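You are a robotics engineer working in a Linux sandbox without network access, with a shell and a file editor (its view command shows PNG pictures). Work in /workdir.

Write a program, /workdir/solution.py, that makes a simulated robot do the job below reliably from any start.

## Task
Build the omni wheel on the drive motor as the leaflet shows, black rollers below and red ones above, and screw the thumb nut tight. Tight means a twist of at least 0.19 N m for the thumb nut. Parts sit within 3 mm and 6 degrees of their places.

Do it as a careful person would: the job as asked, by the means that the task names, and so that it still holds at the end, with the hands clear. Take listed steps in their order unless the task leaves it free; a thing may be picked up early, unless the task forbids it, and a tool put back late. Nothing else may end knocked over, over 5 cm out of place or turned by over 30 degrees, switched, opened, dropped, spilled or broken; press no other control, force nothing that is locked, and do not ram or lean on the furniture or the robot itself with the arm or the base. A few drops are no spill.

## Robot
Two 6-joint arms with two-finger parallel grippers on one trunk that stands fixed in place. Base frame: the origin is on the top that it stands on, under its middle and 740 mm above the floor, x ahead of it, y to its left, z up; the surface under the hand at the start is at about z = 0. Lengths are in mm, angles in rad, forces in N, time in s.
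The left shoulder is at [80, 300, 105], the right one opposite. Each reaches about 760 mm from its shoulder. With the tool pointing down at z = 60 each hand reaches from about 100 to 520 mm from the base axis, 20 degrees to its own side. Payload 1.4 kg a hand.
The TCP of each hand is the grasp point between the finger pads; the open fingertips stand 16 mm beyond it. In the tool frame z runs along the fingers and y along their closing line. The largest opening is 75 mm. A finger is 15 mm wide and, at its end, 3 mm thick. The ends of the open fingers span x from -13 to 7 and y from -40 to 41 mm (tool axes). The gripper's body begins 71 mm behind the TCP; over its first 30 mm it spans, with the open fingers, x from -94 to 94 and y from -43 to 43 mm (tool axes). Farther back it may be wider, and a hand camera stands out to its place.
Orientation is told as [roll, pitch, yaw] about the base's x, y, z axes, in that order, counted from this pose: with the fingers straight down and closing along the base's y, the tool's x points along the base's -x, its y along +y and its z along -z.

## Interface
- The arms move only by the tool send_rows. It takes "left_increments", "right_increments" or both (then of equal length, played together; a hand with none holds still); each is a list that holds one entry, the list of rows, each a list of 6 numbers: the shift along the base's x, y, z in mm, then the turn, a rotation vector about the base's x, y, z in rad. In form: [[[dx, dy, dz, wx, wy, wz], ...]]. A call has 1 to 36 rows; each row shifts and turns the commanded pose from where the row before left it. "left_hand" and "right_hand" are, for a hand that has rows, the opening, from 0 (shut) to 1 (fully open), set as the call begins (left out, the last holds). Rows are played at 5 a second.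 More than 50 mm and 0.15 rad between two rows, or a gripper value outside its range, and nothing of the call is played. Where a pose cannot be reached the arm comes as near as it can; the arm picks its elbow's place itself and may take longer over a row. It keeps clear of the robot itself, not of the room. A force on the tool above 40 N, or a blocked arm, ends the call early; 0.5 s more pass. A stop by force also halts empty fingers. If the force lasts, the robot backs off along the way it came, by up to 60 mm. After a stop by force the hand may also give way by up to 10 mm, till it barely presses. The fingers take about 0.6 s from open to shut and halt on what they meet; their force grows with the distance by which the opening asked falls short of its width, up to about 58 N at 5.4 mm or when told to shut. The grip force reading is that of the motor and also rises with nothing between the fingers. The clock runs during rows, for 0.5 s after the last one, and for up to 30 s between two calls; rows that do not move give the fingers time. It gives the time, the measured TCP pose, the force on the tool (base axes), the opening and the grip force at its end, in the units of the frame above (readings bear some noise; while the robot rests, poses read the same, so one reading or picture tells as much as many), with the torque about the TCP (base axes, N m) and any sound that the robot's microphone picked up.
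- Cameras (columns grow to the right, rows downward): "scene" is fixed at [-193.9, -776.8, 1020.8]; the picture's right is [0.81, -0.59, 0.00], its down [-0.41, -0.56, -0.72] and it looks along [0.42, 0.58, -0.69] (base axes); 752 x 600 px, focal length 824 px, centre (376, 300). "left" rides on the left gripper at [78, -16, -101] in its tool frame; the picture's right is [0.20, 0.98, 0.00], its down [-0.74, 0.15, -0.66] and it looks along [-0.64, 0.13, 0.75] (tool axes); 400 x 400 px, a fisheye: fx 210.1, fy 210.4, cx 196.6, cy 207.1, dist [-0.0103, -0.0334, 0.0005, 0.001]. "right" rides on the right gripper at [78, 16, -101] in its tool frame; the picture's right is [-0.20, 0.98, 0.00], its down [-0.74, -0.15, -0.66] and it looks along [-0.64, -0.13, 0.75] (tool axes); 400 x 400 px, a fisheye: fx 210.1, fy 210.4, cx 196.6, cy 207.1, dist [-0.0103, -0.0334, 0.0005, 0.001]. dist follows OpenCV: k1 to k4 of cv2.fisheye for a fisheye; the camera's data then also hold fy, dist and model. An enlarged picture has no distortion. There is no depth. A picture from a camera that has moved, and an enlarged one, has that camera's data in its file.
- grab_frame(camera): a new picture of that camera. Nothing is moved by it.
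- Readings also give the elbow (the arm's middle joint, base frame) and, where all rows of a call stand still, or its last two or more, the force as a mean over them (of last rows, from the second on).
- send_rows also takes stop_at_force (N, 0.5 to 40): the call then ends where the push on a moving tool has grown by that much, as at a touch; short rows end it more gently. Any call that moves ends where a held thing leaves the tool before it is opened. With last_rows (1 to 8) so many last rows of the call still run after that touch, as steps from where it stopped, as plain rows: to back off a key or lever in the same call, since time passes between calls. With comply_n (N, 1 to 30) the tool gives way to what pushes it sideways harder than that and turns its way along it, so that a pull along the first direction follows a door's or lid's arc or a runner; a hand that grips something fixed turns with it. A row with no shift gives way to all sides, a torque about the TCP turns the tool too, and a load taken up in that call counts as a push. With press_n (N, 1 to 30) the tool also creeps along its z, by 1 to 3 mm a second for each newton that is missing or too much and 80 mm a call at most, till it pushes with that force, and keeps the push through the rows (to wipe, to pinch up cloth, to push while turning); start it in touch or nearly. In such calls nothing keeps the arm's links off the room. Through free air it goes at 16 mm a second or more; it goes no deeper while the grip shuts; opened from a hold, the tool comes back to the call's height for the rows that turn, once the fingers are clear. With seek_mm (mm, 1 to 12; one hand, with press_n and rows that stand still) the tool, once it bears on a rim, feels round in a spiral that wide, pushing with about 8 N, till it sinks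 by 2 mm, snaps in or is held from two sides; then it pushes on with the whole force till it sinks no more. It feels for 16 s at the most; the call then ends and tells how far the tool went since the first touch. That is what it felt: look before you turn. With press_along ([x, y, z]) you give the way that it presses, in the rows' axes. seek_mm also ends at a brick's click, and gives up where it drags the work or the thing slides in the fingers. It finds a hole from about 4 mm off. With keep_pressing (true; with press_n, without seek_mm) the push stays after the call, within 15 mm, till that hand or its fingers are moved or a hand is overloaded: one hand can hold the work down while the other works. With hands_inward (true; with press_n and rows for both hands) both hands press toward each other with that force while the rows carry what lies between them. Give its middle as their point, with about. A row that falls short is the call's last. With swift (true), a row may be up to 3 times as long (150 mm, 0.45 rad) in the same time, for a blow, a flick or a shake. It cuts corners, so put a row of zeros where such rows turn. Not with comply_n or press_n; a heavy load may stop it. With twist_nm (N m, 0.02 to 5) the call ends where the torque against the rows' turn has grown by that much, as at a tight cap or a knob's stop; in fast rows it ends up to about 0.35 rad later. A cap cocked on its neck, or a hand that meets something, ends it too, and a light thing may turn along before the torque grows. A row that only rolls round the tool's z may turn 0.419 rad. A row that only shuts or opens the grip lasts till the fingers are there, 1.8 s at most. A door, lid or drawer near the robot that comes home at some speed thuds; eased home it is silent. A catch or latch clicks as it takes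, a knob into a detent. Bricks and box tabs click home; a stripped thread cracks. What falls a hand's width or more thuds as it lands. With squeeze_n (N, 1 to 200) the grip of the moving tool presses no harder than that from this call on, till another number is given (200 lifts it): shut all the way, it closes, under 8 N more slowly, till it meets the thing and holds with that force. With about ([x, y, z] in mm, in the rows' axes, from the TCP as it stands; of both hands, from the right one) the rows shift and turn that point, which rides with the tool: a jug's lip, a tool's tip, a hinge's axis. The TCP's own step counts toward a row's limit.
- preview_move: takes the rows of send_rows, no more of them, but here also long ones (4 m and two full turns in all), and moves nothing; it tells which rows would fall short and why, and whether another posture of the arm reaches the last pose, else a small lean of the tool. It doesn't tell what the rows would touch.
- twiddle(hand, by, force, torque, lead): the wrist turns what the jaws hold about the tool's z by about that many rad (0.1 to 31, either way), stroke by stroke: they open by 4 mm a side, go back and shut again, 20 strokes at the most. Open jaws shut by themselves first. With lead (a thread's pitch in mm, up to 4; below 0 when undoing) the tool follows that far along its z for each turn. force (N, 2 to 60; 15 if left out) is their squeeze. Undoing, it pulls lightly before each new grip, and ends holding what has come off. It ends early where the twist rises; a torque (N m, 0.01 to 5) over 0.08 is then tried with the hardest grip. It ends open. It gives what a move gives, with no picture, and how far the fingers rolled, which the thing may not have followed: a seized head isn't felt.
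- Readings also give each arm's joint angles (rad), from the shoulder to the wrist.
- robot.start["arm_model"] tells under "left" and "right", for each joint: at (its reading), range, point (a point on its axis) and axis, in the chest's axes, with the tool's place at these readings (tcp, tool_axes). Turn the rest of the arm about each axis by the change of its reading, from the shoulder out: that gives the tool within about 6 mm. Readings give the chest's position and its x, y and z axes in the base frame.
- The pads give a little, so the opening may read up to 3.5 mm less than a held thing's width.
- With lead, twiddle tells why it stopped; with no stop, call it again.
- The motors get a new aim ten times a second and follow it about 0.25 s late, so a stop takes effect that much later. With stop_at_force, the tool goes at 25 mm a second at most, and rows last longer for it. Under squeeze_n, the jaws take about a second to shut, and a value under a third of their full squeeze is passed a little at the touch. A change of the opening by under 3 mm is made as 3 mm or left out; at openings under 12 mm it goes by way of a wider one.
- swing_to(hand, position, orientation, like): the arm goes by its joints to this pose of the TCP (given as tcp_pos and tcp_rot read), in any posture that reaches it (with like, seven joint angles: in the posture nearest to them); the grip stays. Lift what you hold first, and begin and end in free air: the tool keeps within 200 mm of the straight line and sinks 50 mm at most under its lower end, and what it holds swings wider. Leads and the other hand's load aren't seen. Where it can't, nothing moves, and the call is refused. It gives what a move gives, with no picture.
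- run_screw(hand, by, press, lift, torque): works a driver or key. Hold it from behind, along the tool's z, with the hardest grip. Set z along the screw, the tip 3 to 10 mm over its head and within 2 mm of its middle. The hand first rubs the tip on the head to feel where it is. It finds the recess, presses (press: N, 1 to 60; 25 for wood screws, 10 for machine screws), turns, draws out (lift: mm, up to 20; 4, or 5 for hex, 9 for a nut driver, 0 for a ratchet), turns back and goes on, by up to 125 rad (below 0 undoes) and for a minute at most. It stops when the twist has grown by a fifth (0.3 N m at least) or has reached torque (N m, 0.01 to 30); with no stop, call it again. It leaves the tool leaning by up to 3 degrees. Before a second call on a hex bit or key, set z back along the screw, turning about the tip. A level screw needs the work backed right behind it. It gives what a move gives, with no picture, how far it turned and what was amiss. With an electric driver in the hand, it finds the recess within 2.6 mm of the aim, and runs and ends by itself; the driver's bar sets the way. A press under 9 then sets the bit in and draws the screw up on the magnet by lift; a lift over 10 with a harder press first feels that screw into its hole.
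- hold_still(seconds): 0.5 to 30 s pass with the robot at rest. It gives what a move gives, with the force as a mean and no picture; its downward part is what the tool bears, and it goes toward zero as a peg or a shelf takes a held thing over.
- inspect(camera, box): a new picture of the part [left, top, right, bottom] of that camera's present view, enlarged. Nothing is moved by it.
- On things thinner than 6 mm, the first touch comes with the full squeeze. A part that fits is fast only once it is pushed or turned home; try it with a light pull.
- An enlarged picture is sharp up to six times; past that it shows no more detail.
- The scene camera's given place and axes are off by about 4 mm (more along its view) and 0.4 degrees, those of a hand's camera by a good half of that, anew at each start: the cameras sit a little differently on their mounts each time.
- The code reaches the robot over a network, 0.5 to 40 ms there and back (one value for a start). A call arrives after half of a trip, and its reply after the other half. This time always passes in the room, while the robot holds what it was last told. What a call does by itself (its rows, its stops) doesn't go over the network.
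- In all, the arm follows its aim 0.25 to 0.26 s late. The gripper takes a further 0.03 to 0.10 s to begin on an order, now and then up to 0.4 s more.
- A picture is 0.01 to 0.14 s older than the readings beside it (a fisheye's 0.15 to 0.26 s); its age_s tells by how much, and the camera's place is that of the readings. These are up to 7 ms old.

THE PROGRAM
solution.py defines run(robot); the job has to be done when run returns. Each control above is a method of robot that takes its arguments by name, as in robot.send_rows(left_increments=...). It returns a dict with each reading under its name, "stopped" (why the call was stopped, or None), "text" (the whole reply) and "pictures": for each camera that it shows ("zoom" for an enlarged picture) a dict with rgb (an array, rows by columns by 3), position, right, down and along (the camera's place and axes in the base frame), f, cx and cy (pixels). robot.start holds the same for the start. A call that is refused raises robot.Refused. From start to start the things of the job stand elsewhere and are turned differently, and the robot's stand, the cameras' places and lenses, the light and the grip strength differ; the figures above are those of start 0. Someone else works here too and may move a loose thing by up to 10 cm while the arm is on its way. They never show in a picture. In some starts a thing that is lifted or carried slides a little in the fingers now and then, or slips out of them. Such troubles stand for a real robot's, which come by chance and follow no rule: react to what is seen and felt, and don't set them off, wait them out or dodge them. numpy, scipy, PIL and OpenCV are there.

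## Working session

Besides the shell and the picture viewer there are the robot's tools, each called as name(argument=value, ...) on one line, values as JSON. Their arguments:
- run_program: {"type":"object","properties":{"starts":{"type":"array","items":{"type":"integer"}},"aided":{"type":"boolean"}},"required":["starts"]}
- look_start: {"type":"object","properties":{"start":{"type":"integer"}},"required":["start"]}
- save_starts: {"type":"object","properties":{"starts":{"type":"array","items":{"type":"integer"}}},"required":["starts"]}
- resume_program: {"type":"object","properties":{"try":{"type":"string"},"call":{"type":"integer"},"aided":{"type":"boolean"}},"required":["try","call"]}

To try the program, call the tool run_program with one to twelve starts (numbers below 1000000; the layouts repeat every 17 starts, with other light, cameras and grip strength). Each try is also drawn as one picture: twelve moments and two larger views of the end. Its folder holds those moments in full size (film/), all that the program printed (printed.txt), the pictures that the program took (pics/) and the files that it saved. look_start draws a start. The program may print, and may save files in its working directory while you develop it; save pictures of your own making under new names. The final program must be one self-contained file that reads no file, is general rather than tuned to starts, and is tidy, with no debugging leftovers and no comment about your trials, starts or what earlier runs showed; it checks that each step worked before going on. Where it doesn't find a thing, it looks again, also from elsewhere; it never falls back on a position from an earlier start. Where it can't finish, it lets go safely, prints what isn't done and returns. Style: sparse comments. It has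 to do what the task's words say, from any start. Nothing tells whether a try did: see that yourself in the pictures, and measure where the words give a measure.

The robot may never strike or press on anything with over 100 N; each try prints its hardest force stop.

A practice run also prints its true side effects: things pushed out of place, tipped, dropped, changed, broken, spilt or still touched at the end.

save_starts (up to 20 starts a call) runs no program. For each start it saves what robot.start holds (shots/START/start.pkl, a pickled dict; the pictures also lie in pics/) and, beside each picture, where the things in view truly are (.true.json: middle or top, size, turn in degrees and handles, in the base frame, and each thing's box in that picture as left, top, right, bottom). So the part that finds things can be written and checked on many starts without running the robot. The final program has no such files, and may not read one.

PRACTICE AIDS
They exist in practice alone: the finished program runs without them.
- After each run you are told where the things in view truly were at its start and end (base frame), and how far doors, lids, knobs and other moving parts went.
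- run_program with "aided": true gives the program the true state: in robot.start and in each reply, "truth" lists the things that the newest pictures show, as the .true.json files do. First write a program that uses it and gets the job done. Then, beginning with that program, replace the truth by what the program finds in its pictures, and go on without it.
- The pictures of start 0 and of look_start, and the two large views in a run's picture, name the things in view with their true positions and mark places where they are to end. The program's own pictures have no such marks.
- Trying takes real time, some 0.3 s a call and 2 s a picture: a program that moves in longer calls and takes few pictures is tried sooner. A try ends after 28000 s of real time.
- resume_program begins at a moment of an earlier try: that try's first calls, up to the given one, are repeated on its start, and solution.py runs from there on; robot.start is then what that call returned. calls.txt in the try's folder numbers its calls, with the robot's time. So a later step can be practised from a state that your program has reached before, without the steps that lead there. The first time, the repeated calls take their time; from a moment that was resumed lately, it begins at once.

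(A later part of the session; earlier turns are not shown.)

```bash
cd /workdir/dev; cat src/d_kin.py src/e_robot.py src/f_plan.py
```

```text
# ---------------------------------------------------------------- kinematics

def turns(axis, angles):
    return Rotation.from_rotvec(np.outer(angles, np.eye(3)[axis])).as_matrix()


class Chain:
    """One arm: base yaw, three pitch joints, wrist yaw and roll. Works on arrays of postures and poses."""

    def __init__(self, model, chest):
        self.used = [i for i, axis in enumerate(model["axis"]) if np.any(axis)]
        self.low, self.high = np.array(model["range"])[self.used].T
        self.zero = np.array([0, 0, 0, 0, np.pi / 2, 0])
        points, axes, T = [], [], chest
        for k, straight in zip(self.used, self.zero):
            p, a = np.array(model["point"][k]), unit(model["axis"][k])
            points.append(apply(T, p))
            axes.append(T[:3, :3] @ a)
            R = rot(a * (straight - model["at"][k]))
            T = T @ pose(p - R @ p, R)
        self.sign = np.sign(np.array(axes)[range(6), [2, 1, 1, 1, 0, 2]])
        self.foot = points[0] * [1, 1, 0]
        wrist = np.array([points[5][0], points[5][1], points[4][2]])
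        self.links = np.diff([self.foot, points[1], points[2], points[3], wrist, apply(T, model["tcp"])], axis=0)

    def frames(self, q):
        """The tool's poses and the places of shoulder, elbow, wrist joint, wrist centre and TCP."""
        a = (np.atleast_2d(q) - self.zero) * self.sign
        stages = [turns(2, a[:, 0])]
        for k in (1, 2, 3):
            stages.append(stages[-1] @ turns(1, a[:, k]))
        stages.append(stages[-1] @ turns(0, a[:, 4]) @ turns(2, a[:, 5]))
        points = self.foot + np.cumsum([R @ link for R, link in zip(stages, self.links)], 0).swapaxes(0, 1)
        T = np.tile(np.eye(4), (len(a), 1, 1))
        T[:, :3, :3], T[:, :3, 3] = stages[-1], points[:, -1]
        return (T, points) if np.ndim(q) == 2 else (T[0], points[0])

    def forward(self, q):
        return self.frames(q)[0]

    def solve(self, poses):
        """Joint angles, without regard to the limits; a pose out of reach gets a stretched elbow."""
        T = np.reshape(poses, (-1, 4, 4))
        w = T[:, :3, 3] - T[:, :3, :3] @ self.links[4] - self.foot
        heading = np.arctan2(w[:, 1], w[:, 0])
        M = turns(2, -heading) @ T[:, :3, :3]
        pitch = wrap(np.arctan2(M[:, 0, 2], M[:, 2, 2]) - 2) + 2
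        shoulder, upper, fore, last = (complex(z, x) for x, _, z in self.links[:4])
        d = w[:, 2] + 1j * norm(w[:, :2]) - shoulder - last * np.exp(1j * pitch)
        bend = np.arccos(np.clip((abs(d) ** 2 - abs(upper) ** 2 - abs(fore) ** 2) / (2 * abs(upper * fore)), -1, 1))
        elbow = bend - np.angle(fore / upper)
        lift = np.angle(d / (upper + fore * np.exp(1j * elbow)))
        a = np.c_[heading, lift, elbow, pitch - lift - elbow, -np.arcsin(np.clip(M[:, 1, 2], -1, 1)),
                  np.arctan2(M[:, 1, 0], M[:, 1, 1])]
        q = a * self.sign + self.zero
        return q if np.ndim(poses) == 3 else q[0]

    def slack(self, q):
        """The least room to a joint limit, or to an elbow that is all but stretched."""
        return np.minimum(np.minimum(q - self.low, self.high - q).min(-1), (q[..., 2] - 0.5) / 2)


# ---------------------------------------------------------------- the robot

class Setback(Exception):
    """A step did not go as meant; the work is looked over and the step begun anew."""


class Moved(Setback):
    """A thing was found in a new place, which has been noted."""


class Camera:
    def __init__(self, robot, name):
        self.robot, self.name = robot, name
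        self.lens = View(robot.start["pictures"][name])
        self.fix = np.eye(4)

    def view(self, data):
        view = View(data, self.lens.tint, self.name == "scene")
        view.T = view.T @ self.fix
        return view

    def whole(self):
        return self.view(self.robot.grab_frame(camera=self.name)["pictures"][self.name])

    def zoom(self, P, margin=6.0):
        """An enlarged picture that holds the points, with a margin in mm."""
        lens = self.lens
        d = apply(inv(lens.T), P)
        flat = np.clip(d[:, :2] / np.maximum(d[:, 2:], 1), -1.1, 1.1)
        middle = (flat.min(0) + flat.max(0)) / 2
        half = max(np.ptp(flat, axis=0).max() / 2 + margin / max(d[:, 2].mean(), 60), 0.08 * lens.size[1] / lens.f[0])
        (u0, v0), (u1, v1) = lens.project(apply(lens.T, [[*middle - [half, 0], 1], [*middle + [half, 0], 1]]))
        tall = 8 if lens.k is not None else half * lens.f[0]
        corners = np.clip([u0, (v0 + v1) / 2 - tall, u1, (v0 + v1) / 2 + tall], 0, np.tile(lens.size, 2))
        if (corners[2:] - corners[:2]).min() < 12:
            return self.whole()
        return self.view(self.robot.inspect(camera=self.name, box=[int(c) for c in corners.round()])["pictures"]["zoom"])


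LAG = np.array([7, 19, 18, 18, 15, 18]) * 1e-3
SAG = np.array([0, 1, 4, 1, 0, 0]) * 1e-3
MIRROR = np.diag([1.0, -1.0, 1.0, 1.0])
BULK = np.r_[FITTINGS.skin(35), PALM.points, box(-10, 7, -35, 35, 16, 16)]


def hand_parts(T, gap):
    side = pose([0, gap / 2, 0])
    return [(FINGER, T @ side), (FINGER, T @ MIRROR @ side), (PALM, T)]


def hand_points(gap, fine=True):
    P = FINGER.skin(8)
    if fine:
        P = np.r_[P, FINGER.skin(2)[FINGER.skin(2)[:, 2] > -5], FINGER.skin(3)[FINGER.skin(3)[:, 0] > -40]]
    P = P + [0, gap / 2, 0]
    return np.r_[P, P * [1, -1, 1], PALM.skin(10 if fine else 20), FITTINGS.skin(15)]


class Arm:
    """Drives one arm by its joints, allowing for the lag that friction causes in each of them."""

    def __init__(self, robot, side):
        self.robot, self.side, self.camera = robot, side, Camera(robot, side)
        chest = pose(robot.start["chest position"], np.array(robot.start["chest axes"], float).T)
        self.chain = Chain(robot.start["arm_model"][side], chest)
        self.aim = self.reading(robot.start)
        self.mount = inv(self.aim) @ self.camera.lens.T
        self.load = None
        self.read(robot.start)

    def reading(self, reply):
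        R = Rotation.from_euler("xyz", reply[self.side + "_tcp_rot"]).as_matrix() @ DOWN
        return pose(reply[self.side + "_tcp_pos"], R)

    def read(self, reply):
        self.T = self.reading(reply)
        self.q = self.chain.solve(self.T)
        self.gap, self.twist = reply[self.side + "_finger_gap"], reply[self.side + "_ft_torque"][2]
        self.reply = reply
        self.camera.lens.T = self.T @ self.mount

    def held(self):
        return self.T @ self.load.T

    def parts(self):
        return hand_parts(self.T, self.gap)

    def with_load(self):
        return self.parts() + ([(self.load.shape, self.held())] if self.load else [])

    def column(self):
        return LINK, pose(self.chain.foot - 110 * UP)

    def body(self):
        joints = self.chain.frames(self.q)[1]
        links = [(LINK, pose(a, turn_between(UP, b - a))) for a, b in zip(joints[:2], joints[1:3])]
        return [self.column(), *links, (FITTINGS, self.T), *self.with_load()]

    def own_room(self, q):
        """Room to spare between the hand and the arm's own column and upper arm, and between the arm and the mast."""
        T, joints = self.chain.frames(q)
        hand = np.einsum("nij,pj->npi", T[:, :3, :3], BULK) + T[:, None, :3, 3]
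        links = np.concatenate([np.linspace(joints[:, k], joints[:, k + 1], 8, axis=1) for k in range(3)], 1)
        foot, room = self.chain.foot[None], []
        for P, a, b, least in ((hand, foot, foot + 105 * UP, 78), (hand, joints[:, 0], joints[:, 1], 60),
                               (links, MAST[:1], MAST[1:], 85)):
            d, axis = P - a[:, None], (b - a)[:, None]
            along = np.clip((d * axis).sum(2) / (axis * axis).sum(2), 0, 1)
            room.append(norm(d - along[..., None] * axis).min(1) - least)
        return np.min(room, 0)

    def slack(self, poses):
        """How freely the arm takes these poses; under 0.03 it does not."""
        q = self.chain.solve(poses)
        return np.minimum(self.chain.slack(q), 0.03 + self.own_room(q) / 160)

    def calibrate(self):
        """Finds where the camera truly sits, from where it sees the open fingertips."""
        fingers = hand_parts(np.eye(4), self.gap)[:2]
        tips = np.concatenate([apply(self.T @ L, FINGER.points[FINGER.points[:, 2] > -10]) for _, L in fingers])
        found = fit([self.camera.zoom(tips, 9)], fingers, self.T, (self.T, spread(4, 0.1)), (), (24, 12, 6, 4))
        if found.score > 0.5:
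            mount = inv(found.T) @ self.T @ self.mount
            self.camera.fix = self.camera.fix @ inv(self.mount) @ mount
            self.mount = mount
            self.read(self.reply)
        return found.score > 0.5

    def play(self, postures, gap=None, **options):
        rows = []
        for T in self.chain.forward(np.clip(np.array(postures) - SAG, self.chain.low + 0.004, self.chain.high - 0.004)):
            d = offset(T, self.aim)
            n = int(max(norm(d[:3]) / 48, norm(d[3:]) / 0.145)) + 1
            rows += [(d / n).tolist()] * n
            self.aim = T
        if gap is not None:
            options[self.side + "_hand"] = float(np.clip(gap / 75, 0, 1))
        for k in range(0, len(rows), 36):
            self.read(self.robot.send_rows(**{self.side + "_increments": [rows[k:k + 36]]}, **options))
            if self.reply["stopped"]:
                self.aim = self.T
                raise Setback(self.reply["stopped"])

    def follow(self, path, step=30.0, gap=None, extra=0.0, wait=0, **options):
        """Goes through the postures, then takes the push off the joints so that they stay where they are."""
        postures = [self.q] * wait
        for a, b in zip([self.q, *path], path):
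            d = offset(*self.chain.forward(np.array([b, a])))
            n = int(max(norm(d[:3]), 250 * norm(d[3:]), 250 * np.abs(b - a).max()) / step) + 1
            push = (LAG + extra) * np.clip((b - a) / 0.002, -1, 1)
            postures += list(np.linspace(a, b, n + 1)[1:] + push)
        self.play(postures + [postures[-1]] * 2 + [path[-1]] * 2, gap, **options)

    def eased(self, T):
        """The posture for a pose, with the tool leaning outward as far as the wrist needs it."""
        side = np.cross(unit((T[:3, 3] - self.chain.foot) * [1, 1, 0]), UP)
        q = self.chain.solve(np.array([nudged(T, np.r_[0, 0, 0, side * a]) for a in np.arange(0, 1.2, 0.02)]))
        return q[np.argmax(np.minimum(self.chain.slack(q), 0.04))]

    def aloft(self, heading, height):
        """The drawn-in posture at a heading, which counts toward the middle of the table."""
        turn = -np.sign(self.chain.foot[1]) * heading * DEG
        return self.eased(upright(self.chain.foot, turn) @ pose([190, 0, height], DOWN))

    def line(self, T):
        """Postures along the straight way to a pose."""
        d = offset(T, self.T)
        n = int(max(norm(d[:3]), 100 * norm(d[3:])) / 25) + 1
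        return [self.eased(nudged(self.T, d * (k + 1) / n)) for k in range(n)]

    def glide(self, T, step=15.0, gap=None):
        self.follow(self.line(T), step, gap)

    def grip(self, gap, rows=5, **options):
        self.play([self.q] * rows, gap, **options)

    def raised(self, q, dz):
        """The posture with the TCP so much higher, by the shoulder alone."""
        shoulder, *_, tcp = self.chain.frames(q)[1]
        d = tcp - shoulder
        return q - np.eye(6)[1] * (np.arcsin(np.clip((d[2] + dz) / norm(d), -1, 1)) - np.arcsin(d[2] / norm(d)))

    def wrist_steps(self, point, moves):
        """Turns of the three wrist joints that shift a point of the tool along x and y and turn it about z."""
        local = pose(apply(inv(self.T), point))
        here, *moved = self.chain.forward(self.q + 1e-3 * np.eye(7, 6, -1)[[0, 4, 5, 6]]) @ local
        J = np.array([offset(T, here)[[0, 1, 5]] for T in moved]) / 1e-3
        return np.asarray(moves) @ np.linalg.inv(J) @ np.eye(6)[3:]

    def trim(self, point, shift, turn=0.0):
        """A fine move of a point of the tool: sideways by the wrist, up or down by the shoulder."""
        q = self.q + self.wrist_steps(point, [shift[0], shift[1], turn])
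        rise = shift[2] + point[2] - apply(self.chain.forward(q) @ inv(self.T), point)[2]
        self.follow([self.raised(q, rise) if abs(rise) > 1.2 else q])

    def sink(self, depth, push=0.0):
        self.follow([self.raised(self.q, -depth)], 7, extra=push)

    def rock(self, point, depth, sway, twist, push=0.015):
        """Bears down lightly while the wrist sways and twists, so that the held part feels its way in."""
        t = np.arange(31) * np.pi / 5
        size = np.minimum(t / np.pi, 1) * np.minimum(t[::-1] / np.pi, 1)
        steps = self.wrist_steps(point, np.c_[sway * np.cos(t), sway * np.sin(t), twist * np.sin(0.7 * t)] * size[:, None])
        steps += LAG * np.clip(np.gradient(steps, axis=0) / 0.001, -1, 1)
        down = self.raised(self.q, -depth) + np.eye(6)[1] * (LAG[1] + push)
        self.play([*(down + steps), down, down])


# ---------------------------------------------------------------- planning

PLATES = {"white": (80.0, 12.0, 0.0), "blue": (92.0, 28.0, np.pi / 4), "yellow": (120.0, 7.0, np.pi / 4)}
ROLLERS = {"black": "white", "red": "blue"}
PIN_DEPTH, THREAD_TOP, NUT_SEAT, PITCH = 3.5, 136.0, 127.0, 1.5


def seats(plate):
    """The rollers' places in a plate, in its own frame."""
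    _, thick, gaps = PLATES[plate]
    return [upright([0, 0, 0], gaps + q) @ upright([SEAT_RADIUS, 0, thick - PIN_DEPTH], np.pi / 2) for q in QUARTERS]


def turned(axis, angle):
    return pose(R=rot(np.eye(3)[axis] * angle))


def alike(name, T, like):
    """The pose that looks the same as T and lies nearest to another."""
    if name in ROLLERS or name == "nut":
        k = 0 if name in ROLLERS else 2
        axis = T[:3, k] * np.sign(T[:3, k] @ like[:3, k])
        return pose(T[:3, 3], turn_between(like[:3, k], axis) @ like[:3, :3])
    return T @ turned(2, np.round(yaw_of(inv(T) @ like) / (np.pi / 2)) * np.pi / 2)


def pinch(pitch, depth):
    """The pitched tool with its lowest corner so deep under the origin, and the fingers centred at that level."""
    R = rot([0, -pitch, 0]) @ DOWN
    P = FINGER.skin(1)[FINGER.skin(1)[:, 2] > -8] @ R.T
    level = P[:, 2].min() + depth
    x = P[P[:, 2] < level, 0]
    return pose([-(x.min() + x.max()) / 2, 0, -level], R)


@functools.lru_cache(None)
def grips(name):
    """The ways to hold a part, as (cost, tool in the part's frame), and the turns that leave the part the same."""
    if name in PLATES:
        _, thick, gaps = PLATES[name]
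        ways = [(((a - 15) / 20) ** 2, upright([0, 0, thick], gaps) @ pinch(a * DEG, min(thick - 1, 10)))
                for a in range(-15, 56, 5)]
        return ways, [(0.0, turned(2, q)) for q in QUARTERS]
    if name == "nut":
        ways = [(((a - 10) / 20) ** 2, pose([0, 0, 16]) @ pinch(a * DEG, 11)) for a in range(-15, 56, 5)]
        return ways, [(0.0, turned(2, a * DEG)) for a in range(0, 360, 15)]
    ways = [(((a - 8) / 22) ** 2 + (x / 5) ** 2, pose([x, 0, 0], rot([0, -a * DEG, 0]) @ DOWN) @ pose([2, 0, -10]))
            for a in range(-25, 51, 5) for x in (0, -5, 5)]
    return ways, [((a / 22) ** 2, turned(2, flip) @ turned(0, a * DEG)) for a in range(-35, 36, 5) for flip in (0, np.pi)]


class Thing:
    def __init__(self, name, T):
        self.name, self.shape, self.T = name, SHAPES[name], T

    @property
    def place(self):
        return self.T[:3, 3]

    @property
    def part(self):
        return self.shape, self.T


class Room:
    """How much room the hand has among some (shape, pose) parts near a spot."""

    def __init__(self, parts, spot):
        large = SHAPES["leaflet"], SHAPES["mast"], LINK
        near = [apply(T, s.skin(2)) for s, T in parts if s not in large and norm(T[:2, 3] - spot[:2]) < 260]
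        far = [apply(T, s.skin(12)) for s, T in parts if s in large]
        self.near, self.far = (cKDTree(np.concatenate(P + [[[0, 0, -999]]]), balanced_tree=False) for P in (near, far))

    def around(self, T, gap):
        P = apply(T, hand_points(gap))
        rough = apply(T, hand_points(gap, False))
        return min(self.near.query(P, distance_upper_bound=4)[0].min(), P[:, 2].min() + 4,
                   self.far.query(rough, distance_upper_bound=28)[0].min() / 7, 4.0)


def best_hold(arm, X, tool, turns_, room, gap, rises=(0,), bound=np.inf):
    """The cheapest of the alike tool poses at a part's pose X: (cost, the turn chosen)."""
    poses = np.array([X @ S @ tool for _, S in turns_])
    slack = np.min([arm.slack(pose(z * UP) @ poses) for z in rises], 0)
    costs = np.array([c for c, _ in turns_]) + (np.maximum(0.22 - slack, 0) / 0.11) ** 2
    best = bound, None
    for i in np.argsort(costs):
        if costs[i] >= best[0]:
            break
        if slack[i] > 0.03:
            free = room.around(poses[i], gap)
            cost = costs[i] + ((4 - free) / 1.1) ** 2
            if free > 0.8 and cost < best[0]:
                best = cost, turns_[i][1]
    return best


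def best_sweep(arm, M, tool, room, gap):
    """The longest clockwise stroke at the nut: (cost, the turn at which it begins, its angle)."""
    yaws = np.arange(0, 720, 5) * DEG
    poses = np.array([M @ upright(NUT_SEAT * UP, a) @ tool for a in yaws[:72]])
    ok = np.min([arm.slack(pose(z * UP) @ poses) for z in (0, 16)], 0) > 0.09
    ok[ok] = [room.around(T, gap) > 1.5 for T in poses[ok]]
    run = list(itertools.accumulate(np.tile(ok, 2), lambda n, good: (n + 1) * good, initial=0))[1:]
    angle = min(5 * (max(run) - 1), 130)
    if angle < 45:
        return np.inf, None, 0.0
    return 3 * (130 / angle - 1), turned(2, yaws[np.argmax(run)] - (5 * (max(run) - 1) - angle) / 2 * DEG), angle * DEG


def route(arm, goal, parts):
    """Postures that lead to the goal, over or around the parts."""
    chain = arm.chain
    tree = cKDTree(np.concatenate([apply(T, s.skin(8)) for s, T in parts]))
    body = hand_points(arm.gap, False)[::2]
    if arm.load:
        body = np.r_[body, apply(arm.load.T, arm.load.shape.skin(10))]

    def room(q):
        T, joints = chain.frames(q)
        hand = np.einsum("nij,pj->npi", T[:, :3, :3], body) + T[:, None, :3, 3]
        links = np.concatenate([np.linspace(joints[:, k], joints[:, k + 1], 7, axis=1) for k in range(3)], 1)[:, 3:]
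        return np.min([tree.query(hand, distance_upper_bound=35)[0].min(1), hand[..., 2].min(1) + 10,
                       tree.query(links, distance_upper_bound=80)[0].min(1) - 45,
                       np.minimum(arm.own_room(q) + 15, 35)], 0)

    def over(q, z, radius):
        T = chain.forward(q)
        out = (T[:3, 3] - chain.foot) * [1, 1, 0]
        return arm.eased(shifted(T, max(z - T[2, 3], 0) * UP - unit(out) * max(norm(out) - radius, 0)))

    @functools.lru_cache(None)
    def leg(a, b):
        q = np.linspace(a, b, int(np.abs(np.subtract(a, b)).max() / 0.04) + 2)
        tcp, free = chain.forward(q)[:, :3, 3], room(q)
        steps = norm(np.diff(tcp, axis=0)) + 40 * norm(np.diff(q, axis=0))
        return steps @ (1 + ((35 - free[1:]) / 7) ** 2 + 500 * (free[1:] < least))

    here, there = room(np.array([arm.q, goal]))
    least = min(8, 0.8 * here, max(0.8 * there, 3))
    stops = [[tuple(over(q, z, r)) for z, r in itertools.product((0, 110, 200, 280, 360), (900, 260, 160))
              if z > 150 or r > 500] for q in (arm.q, goal)]
    ways = [(tuple(arm.q), a, b, tuple(goal)) for k, a in enumerate(stops[0]) for b in (stops[1][0], stops[1][k])]
    ways += [(tuple(arm.q), tuple(arm.q), b, tuple(goal)) for b in stops[1]]
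    way = min(ways, key=lambda w: sum(leg(a, b) for a, b in zip(w, w[1:])))
    if sum(leg(a, b) for a, b in zip(way, way[1:])) > 15000:
        raise Setback("no free way for the " + arm.side + " arm")
    return [np.array(b) for a, b in zip(way, way[1:]) if np.abs(np.subtract(a, b)).max() > 0.002] or [goal]
```

```bash
cd /workdir/dev; cat src/g_survey.py src/z_main.py; cat exp/dbg.py; cat build.py; cat lib.py
```

```text
# ---------------------------------------------------------------- finding the things

STEPS = {"white": 1, "black": 4, "blue": 1, "red": 4, "yellow": 1, "nut": 1}
LOOKOUTS = [(side, heading) for headings in ((35, -5), (80, 120, -40)) for side in (0, 1) for heading in headings]
SURE = {"motor": 0.55, "rack": 0.5, "nut": 0.6, "black": 0.6}


def outline(name, T):
    return apply(T, SHAPES[name].skin(15))


def hidden(view, p, parts):
    return any(shape.blocks(apply(inv(T), view.eye), apply(inv(T), [p]))[0] for shape, T in parts)


class Bench:
    """What lies where on the table, and what is on the motor's shaft (in the motor's frame)."""

    def __init__(self, robot):
        self.scene = Camera(robot, "scene")
        self.arms = [Arm(robot, side) for side in ("left", "right")]
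        self.things = [Thing("mast", np.eye(4))]
        self.wheel = [Thing("motor", np.eye(4))]
        self.motor = None

    def named(self, name):
        return [t for t in self.things if t.name == name]

    def fitted(self, name):
        return [t for t in self.wheel if t.name == name]

    def due(self):
        return next((name for name, count in STEPS.items() if len(self.fitted(name)) < count), None)

    def lying(self, name):
        """How many of a kind should still lie on the table."""
        return STEPS[name] - len(self.fitted(name)) - sum(bool(a.load) and a.load.name == name for a in self.arms)

    def wheel_parts(self, M, without=None):
        return [(t.shape, M @ t.T) for t in self.wheel if t is not without]

    def parts(self):
        return [t.part for t in self.things] + (self.wheel_parts(self.motor) if self.motor is not None else [])

    def room(self, spot):
        return Room(self.parts() + [arm.column() for arm in self.arms], spot)

    def travel(self, q, gap=None):
        arm, other = sorted(self.arms, key=lambda a: a is not self.arm)
        if np.abs(q - arm.q).max() > 0.03 or gap is not None:
            arm.follow(route(arm, q, self.parts() + other.body()), 22 if arm.load else 32, gap)

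    def park(self):
        self.travel(self.arm.aloft(-25, 320))

    def use(self, arm):
        if arm is not self.arm:
            self.park()
            self.arm = arm

    def begin(self):
        """Draws both hands up and in, and finds the leaflet, the one tall thing that is in their way."""
        for arm in self.arms:
            if not arm.calibrate():
                arm.calibrate()
            arm.glide(shifted(arm.T, 80 * UP), 30, 75)
            arm.follow([arm.aloft(35, 260)])
        found = [find_leaflet(camera.whole()) for camera in (self.scene, *(arm.camera for arm in self.arms))]
        for heading in (0, 60):
            for arm in self.arms if max(f.merit for f in found) < 0.65 else []:
                arm.follow([arm.aloft(35, 320), arm.aloft(heading, 320)])
                found += [find_leaflet(arm.camera.whole()), find_leaflet(self.scene.whole())]
        log('leaflet', [(round(f.merit, 2), f.T[:2, 3].round(), round(yaw_of(f.T) / DEG)) for f in found])
        best = max(found, key=lambda f: f.merit + 0.1 * (f is found[0]))
        if best.merit < 0.5:
            raise Setback("the leaflet is not to be seen")
        self.things.append(Thing("leaflet", best.T))

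    def search(self, camera, view, name, count, taken=()):
        """Things of a kind that a view shows, each checked in an enlarged picture: (pose, fit, picture)."""
        riders = self.wheel_parts(np.eye(4))[1:] if name == "motor" else []
        screens = [t.part for t in self.things if t.name in ("leaflet", "mast")]
        screens += self.wheel_parts(self.motor) if self.motor is not None else []
        screens += [p for arm in self.arms for p in (arm.with_load() if arm.camera is camera else arm.body())]
        roughs = [T for T in hunt(view, name, count=count + 12) if all(norm(T[:2, 3] - p[:2]) > r for p, r in taken)]
        roughs.sort(key=lambda T: hidden(view, T[:3, 3] + 10 * UP, screens) and name != "motor")
        finds = []
        for rough in [T for T in roughs if not hidden(view, T[:3, 3], [t.part for t in self.named("leaflet")])][:count + 2]:
            zoom = camera.zoom(np.r_[outline(name, rough), apply(rough, ring(65 * bool(riders), 110, 8))]
                               if name == "motor" else outline(name, rough), 22)
            starts = [shifted(S, k * (S[:3, 3] - view.eye)) for k in ((0,) if view.fixed else (0, -0.07, 0.07))
                      for L in lookalikes(name, rough, riders) for S in scattered(L, name in ("motor", "rack"), 14)]
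            found = lock_on(zoom, name, starts, screens, riders)
            T = found.T if name in PLATES else upright(found.T[:3, 3], yaw_of(alike(name, found.T, rough)
                                                                                if name in ROLLERS else found.T))
            if not view.fixed or name not in PLATES:
                T = pose(grounded(view, T[:3, 3], rough[2, 3]) if not view.fixed else [*T[:2, 3], rough[2, 3]], T[:3, :3])
            log('search', camera.name, name, 'rough', rough[:2, 3], 'merit', found.merit, found.count, 'at', found.T[:3, 3], '->', T[:3, 3], yaw_of(T) / DEG, tilt_of(found.T) / DEG)
            if found.merit > SURE.get(name, 0.5) and all(norm(T[:2, 3] - F[:2, 3]) > 25 for F, *_ in finds):
                finds.append((T, found, zoom))
            if len(finds) == count:
                break
        return finds

    def look_over(self, camera):
        """Notes those of the things still missing that a camera shows."""
        view = camera.whole()
        short = lambda name: len(self.named(name)) < self.lying(name)
        rollers, taken = {name: [] for name in ROLLERS}, []
        for R, found, zoom in self.search(camera, view, "rack", 1) if any(map(short, ROLLERS)) else []:
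            self.things = [t for t in self.things if t.name != "rack"] + [Thing("rack", R)]
            for x, y in RACK_SEATS:
                X = found.T @ pose([x, y, 22])
                merits = {n: fit([zoom], [(SHAPES[n], np.eye(4))], X, (X, spread(2, 3)), (), (6, 3)).merit for n in ROLLERS}
                name = max(merits, key=merits.get)
                log('seat', x, y, name, merits[name])
                if merits[name] > 0.45:
                    rollers[name].append(R @ pose([x, y, 22]))
                    taken.append((X[:3, 3], 22))
        if self.motor is None:
            for T, *_ in self.search(camera, view, "motor", 1, [(t.place, 110) for t in self.named("rack")]):
                self.motor = T
        for name in filter(short, STEPS):
            poses = rollers.get(name, [])
            if len(poses) < self.lying(name):
                poses += [T for T, *_ in self.search(camera, view, name, self.lying(name) - len(poses),
                                                     taken if name in ROLLERS else ())]
            if len(poses) > len(self.named(name)):
                self.things = [t for t in self.things if t.name != name] + [Thing(name, T) for T in poses]

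    def survey(self):
        """Finds the motor and the parts anew, by the scene camera and then from one lookout after another."""
        for self.arm in sorted(self.arms, key=lambda a: a is not self.arm):
            self.park()
        self.things, self.motor = self.named("mast") + self.named("leaflet"), None
        self.look_over(self.scene)
        for k, (side, heading) in enumerate(LOOKOUTS):
            missing = [name for name in STEPS if len(self.named(name)) < self.lying(name)]
            log('missing', missing, self.motor is None)
            if self.motor is not None and (not missing or k > 3 and self.due() not in missing):
                break
            self.use(self.arms[side])
            try:
                self.travel(self.arm.aloft(heading, 260), None if self.arm.load else 75)
            except Setback:
                continue
            self.look_over(self.arm.camera)
        if self.motor is None:
            raise Setback("the motor is not to be seen")


# ---------------------------------------------------------------- the job

def build(work, refused):
    """Does one step after another; after a setback it backs off, looks again and goes on."""
    trouble, fresh = None, False
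    for _ in range(60):
        try:
            if trouble:
                work.back_off()
            if not work.named("leaflet"):
                work.begin()
            if work.motor is None or trouble and not (fresh and isinstance(trouble, Moved)):
                work.survey()
                fresh = True
            if work.arm.load and work.failures > 2:
                work.set_down()
            if not work.due():
                return work.tighten()
            work.add(work.due())
            trouble, fresh, work.failures = None, False, 0
        except (Setback, refused) as error:
            print("Setback:", str(error)[:120])
            trouble = error
            work.failures += 1
            if work.failures > 7:
                return


def run(robot):
    work = Work(robot)
    build(work, robot.Refused)
    for work.arm in sorted(work.arms, key=lambda arm: arm is not work.arm):
        for step in ([work.set_down] if work.arm.load else []) + [work.back_off, work.park]:
            try:
                step()
            except (Setback, robot.Refused) as error:
                print("Setback:", str(error)[:120])
    missing = [f"{count - len(work.fitted(name))} {name}" for name, count in STEPS.items() if len(work.fitted(name)) < count]
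    if work.tight:
        print("The wheel is built and the nut is tight.")
    else:
        print("Not done: the nut is not tight; parts not fitted:", ", ".join(missing) or "none")

import pickle, time
np.set_printoptions(precision=1,suppress=True,linewidth=170)
_LOG=open('log.txt','w'); _N=[0]; _V=[]
def log(*a):
    print(*[('%.2f'%x if isinstance(x,(float,np.floating)) else x) for x in a],file=_LOG,flush=True)
def o6(x): return np.r_[x[:3],np.array(x[3:])/DEG]
_view0=Camera.view
def _view(self,data):
    v=_view0(self,data); v.n=_N[0]; _N[0]+=1
    pickle.dump((v.rgb,v.T,v.f,v.c,v.tint,v.k,v.fixed),open('v%03d.pkl'%v.n,'wb')); return v
Camera.view=_view
_fit0=fit
def _nm(s): return next((n for n,x in SHAPES.items() if x is s),'FINGER' if s is FINGER else 'PALM' if s is PALM else 'LINK' if s is LINK else 'SHEET' if s is SHEET else 'FITTINGS')
def fit(views,parts,T,prior=None,blockers=(),reaches=(16,8,4),limit=400):
    f=_fit0(views,parts,T,prior,blockers,reaches,limit)
    if limit>=400:
        ns=[getattr(v,'n',-1) for v in views]
        pickle.dump((ns,[(_nm(s),L) for s,L in parts],T,prior,[(_nm(s),L) for s,L in blockers],reaches,f.T,f.score),_FITS); _FITS.flush()
        log('  fit',ns,_nm(parts[0][0]),'s',f.score,'n',f.count,'d',o6(offset(f.T,T)))
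    return f
_FITS=open('fits.pkl','wb')
NAMES={'drive':'motor','white':'white','blue':'blue','yellow':'yellow','black':'black','red':'red','thumb':'nut','round':'block','wheel':'leaflet','roller':'rack'}
def tpose(t):
    n=NAMES[t['name'].split()[0]]; c=np.array(t['centre'],float)
    if n not in('black','red'): c[2]-=t['size'][2]/2
    if n in('motor','rack','leaflet','block'): c[2]=0
    return n,upright(c,t['yaw']*DEG)
def tell(robot,side,*names):
    r=robot.grab_frame(camera=side)
    log('TRUTH',*[(t['name'].split()[0],t['centre'],t['yaw'],t['tilt']) for t in r['truth'] if NAMES[t['name'].split()[0]] in names])
_sb=Setback.__init__
def _sbi(self,*a): log('SETBACK',*a); _sb(self,*a)
Setback.__init__=_sbi
_lock0=lock_on
def lock_on(view,name,starts,blockers=(),riders=()):
    f=_lock0(view,name,starts,blockers,riders)
    pickle.dump((getattr(view,'n',-1),name,starts,[(_nm(s),L) for s,L in blockers],[(_nm(s),L) for s,L in riders],f.T,f.score),_LOCK); _LOCK.flush(); return f
_LOCK=open('locks.pkl','wb')
_survey0=Bench.survey
def _survey(self):
    t=time.process_time(); _survey0(self)
    log('SURVEY','%.0fs'%(time.process_time()-t),'motor',self.motor[:2,3],yaw_of(self.motor)/DEG,*[(x.name,x.place.round(),round(yaw_of(x.T)/DEG)) for x in self.things[1:]])
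    pickle.dump((self.motor,[(x.name,x.T) for x in self.things]),open('survey%d.pkl'%_N[0],'wb'))
Bench.survey=_survey
"""build.py            final program (debug lines stripped)
build.py dbg [extra]  with exp/dbg.py logging (and extra files at the end)"""
import glob,sys,os,re
d=os.path.dirname(os.path.abspath(__file__))
src=''.join(open(f).read() for f in sorted(glob.glob(d+'/src/[a-z]_*.py')))
if len(sys.argv)==1: src=re.sub(r'(?m)^ *log\(.*\n','',src)
else: src+=''.join(open(f).read() for f in [d+'/exp/dbg.py']+sys.argv[2:])
open(d+'/../solution.py','w').write(src.rstrip()+'\n')
import glob, pickle, json, os, time
_d=os.path.dirname(os.path.abspath(__file__))
for _f in sorted(glob.glob(_d+'/src/[a-y]_*.py')):
    exec(compile(open(_f).read(),_f,'exec'))
from mont import mont
from geo import loadpic
np.set_printoptions(precision=2,suppress=True,linewidth=160)
def overlay(view,items,blockers=(),up=1,col=(255,0,255),im=None):
    if im is None: im=cv2.resize(view.rgb,None,fx=up,fy=up,interpolation=cv2.INTER_CUBIC)
    p,t,o,ol,c=visible_edges(view,items,blockers,1500)
    for uv,l in zip(view.project(p),ol):
        q=(uv+.5)*up-.5
        cv2.circle(im,(int(q[0]*16),int(q[1]*16)),10,col if l else (0,255,255),-1,cv2.LINE_AA,4)
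    return im
I4=np.eye(4)
def log(*a): pass
def o6(x): return np.r_[x[:3],np.array(x[3:])/DEG]
exec(open(_d+'/exp/common.py').read())
def rectv(view,o,ex,ey,hx,hy,ppm,gam=0.6,grid=10):
    a=(np.arange(int(2*hx*ppm))+.5)/ppm-hx; b=(np.arange(int(2*hy*ppm))+.5)/ppm-hy
    P=np.array(o,float)+a[None,:,None]*np.array(ex,float)+b[:,None,None]*np.array(ey,float)
    im=cv2.remap(view.rgb,view.project(P).astype(np.float32),None,cv2.INTER_CUBIC)
    im=(255*(im/255.)**gam).astype(np.uint8)
    if grid:
        for u in np.arange(-200,201,grid):
            for w in np.arange(-200,201,grid):
                cv2.circle(im,(int((u+hx)*ppm),int((w+hy)*ppm)),2 if (u==0 or w==0) else 1,(255,0,0) if (u==0 or w==0) else (255,255,0),-1)
    return im
NAMES={'drive':'motor','white':'white','blue':'blue','yellow':'yellow','black':'black','red':'red','thumb':'nut','round':'block','wheel':'leaflet','roller':'rack'}
def tpose(t):
    n=NAMES[t['name'].split()[0]]; c=np.array(t['centre'],float)
    if n not in('black','red'): c[2]-=t['size'][2]/2
    if n in('motor','rack','leaflet','block'): c[2]=0
    return n,upright(c,t['yaw']*DEG)
def layout(s):
    T={}
    for c in ('scene','left','right'):
        for t in json.load(open(f'{_d}/../shots/{s}/pics/000_{c}.true.json'))['things']: T[(t['name'],tuple(t['centre']))]=t
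    return [tpose(t) for t in T.values()]
def startof(s): return pickle.load(open(f'{_d}/../shots/{s}/start.pkl','rb'))
def mkview(rgb,T,f,c,tint,k=None,fixed=False):
    v=View.__new__(View); v.fixed=fixed; v.rgb=rgb; v.T=T; v.f=f; v.c=c; v.tint=tint; v.k=k; v.size=np.array(rgb.shape[1::-1]); v.smooth=cv2.GaussianBlur(rgb.astype(np.float32),(0,0),.7); return v
def gam(v,g=.6):
    import copy; w=copy.copy(v); w.rgb=(255*(v.rgb/255.)**g).astype(np.uint8); return w
def rackof(L):
    rs=[T for n,T in L if n in('red','black')]
    return upright(np.mean([T[:3,3] for T in rs],0)*[1,1,0],yaw_of(rs[0])) if len(rs)==8 else None
def sv(s):
    d=glob.glob(f'{_d}/../runs/016_start{s}')[0]; out,tr=pickle.load(open(d+'/survey.pkl','rb'))
    return {k:mkview(*pickle.load(open(d+'/v%03d.pkl'%n,'rb'))) for k,n in out.items()},[tpose(t) for t in tr]
SV=[17,19,20,21,23,24,27,28,30,31,32,33]
```

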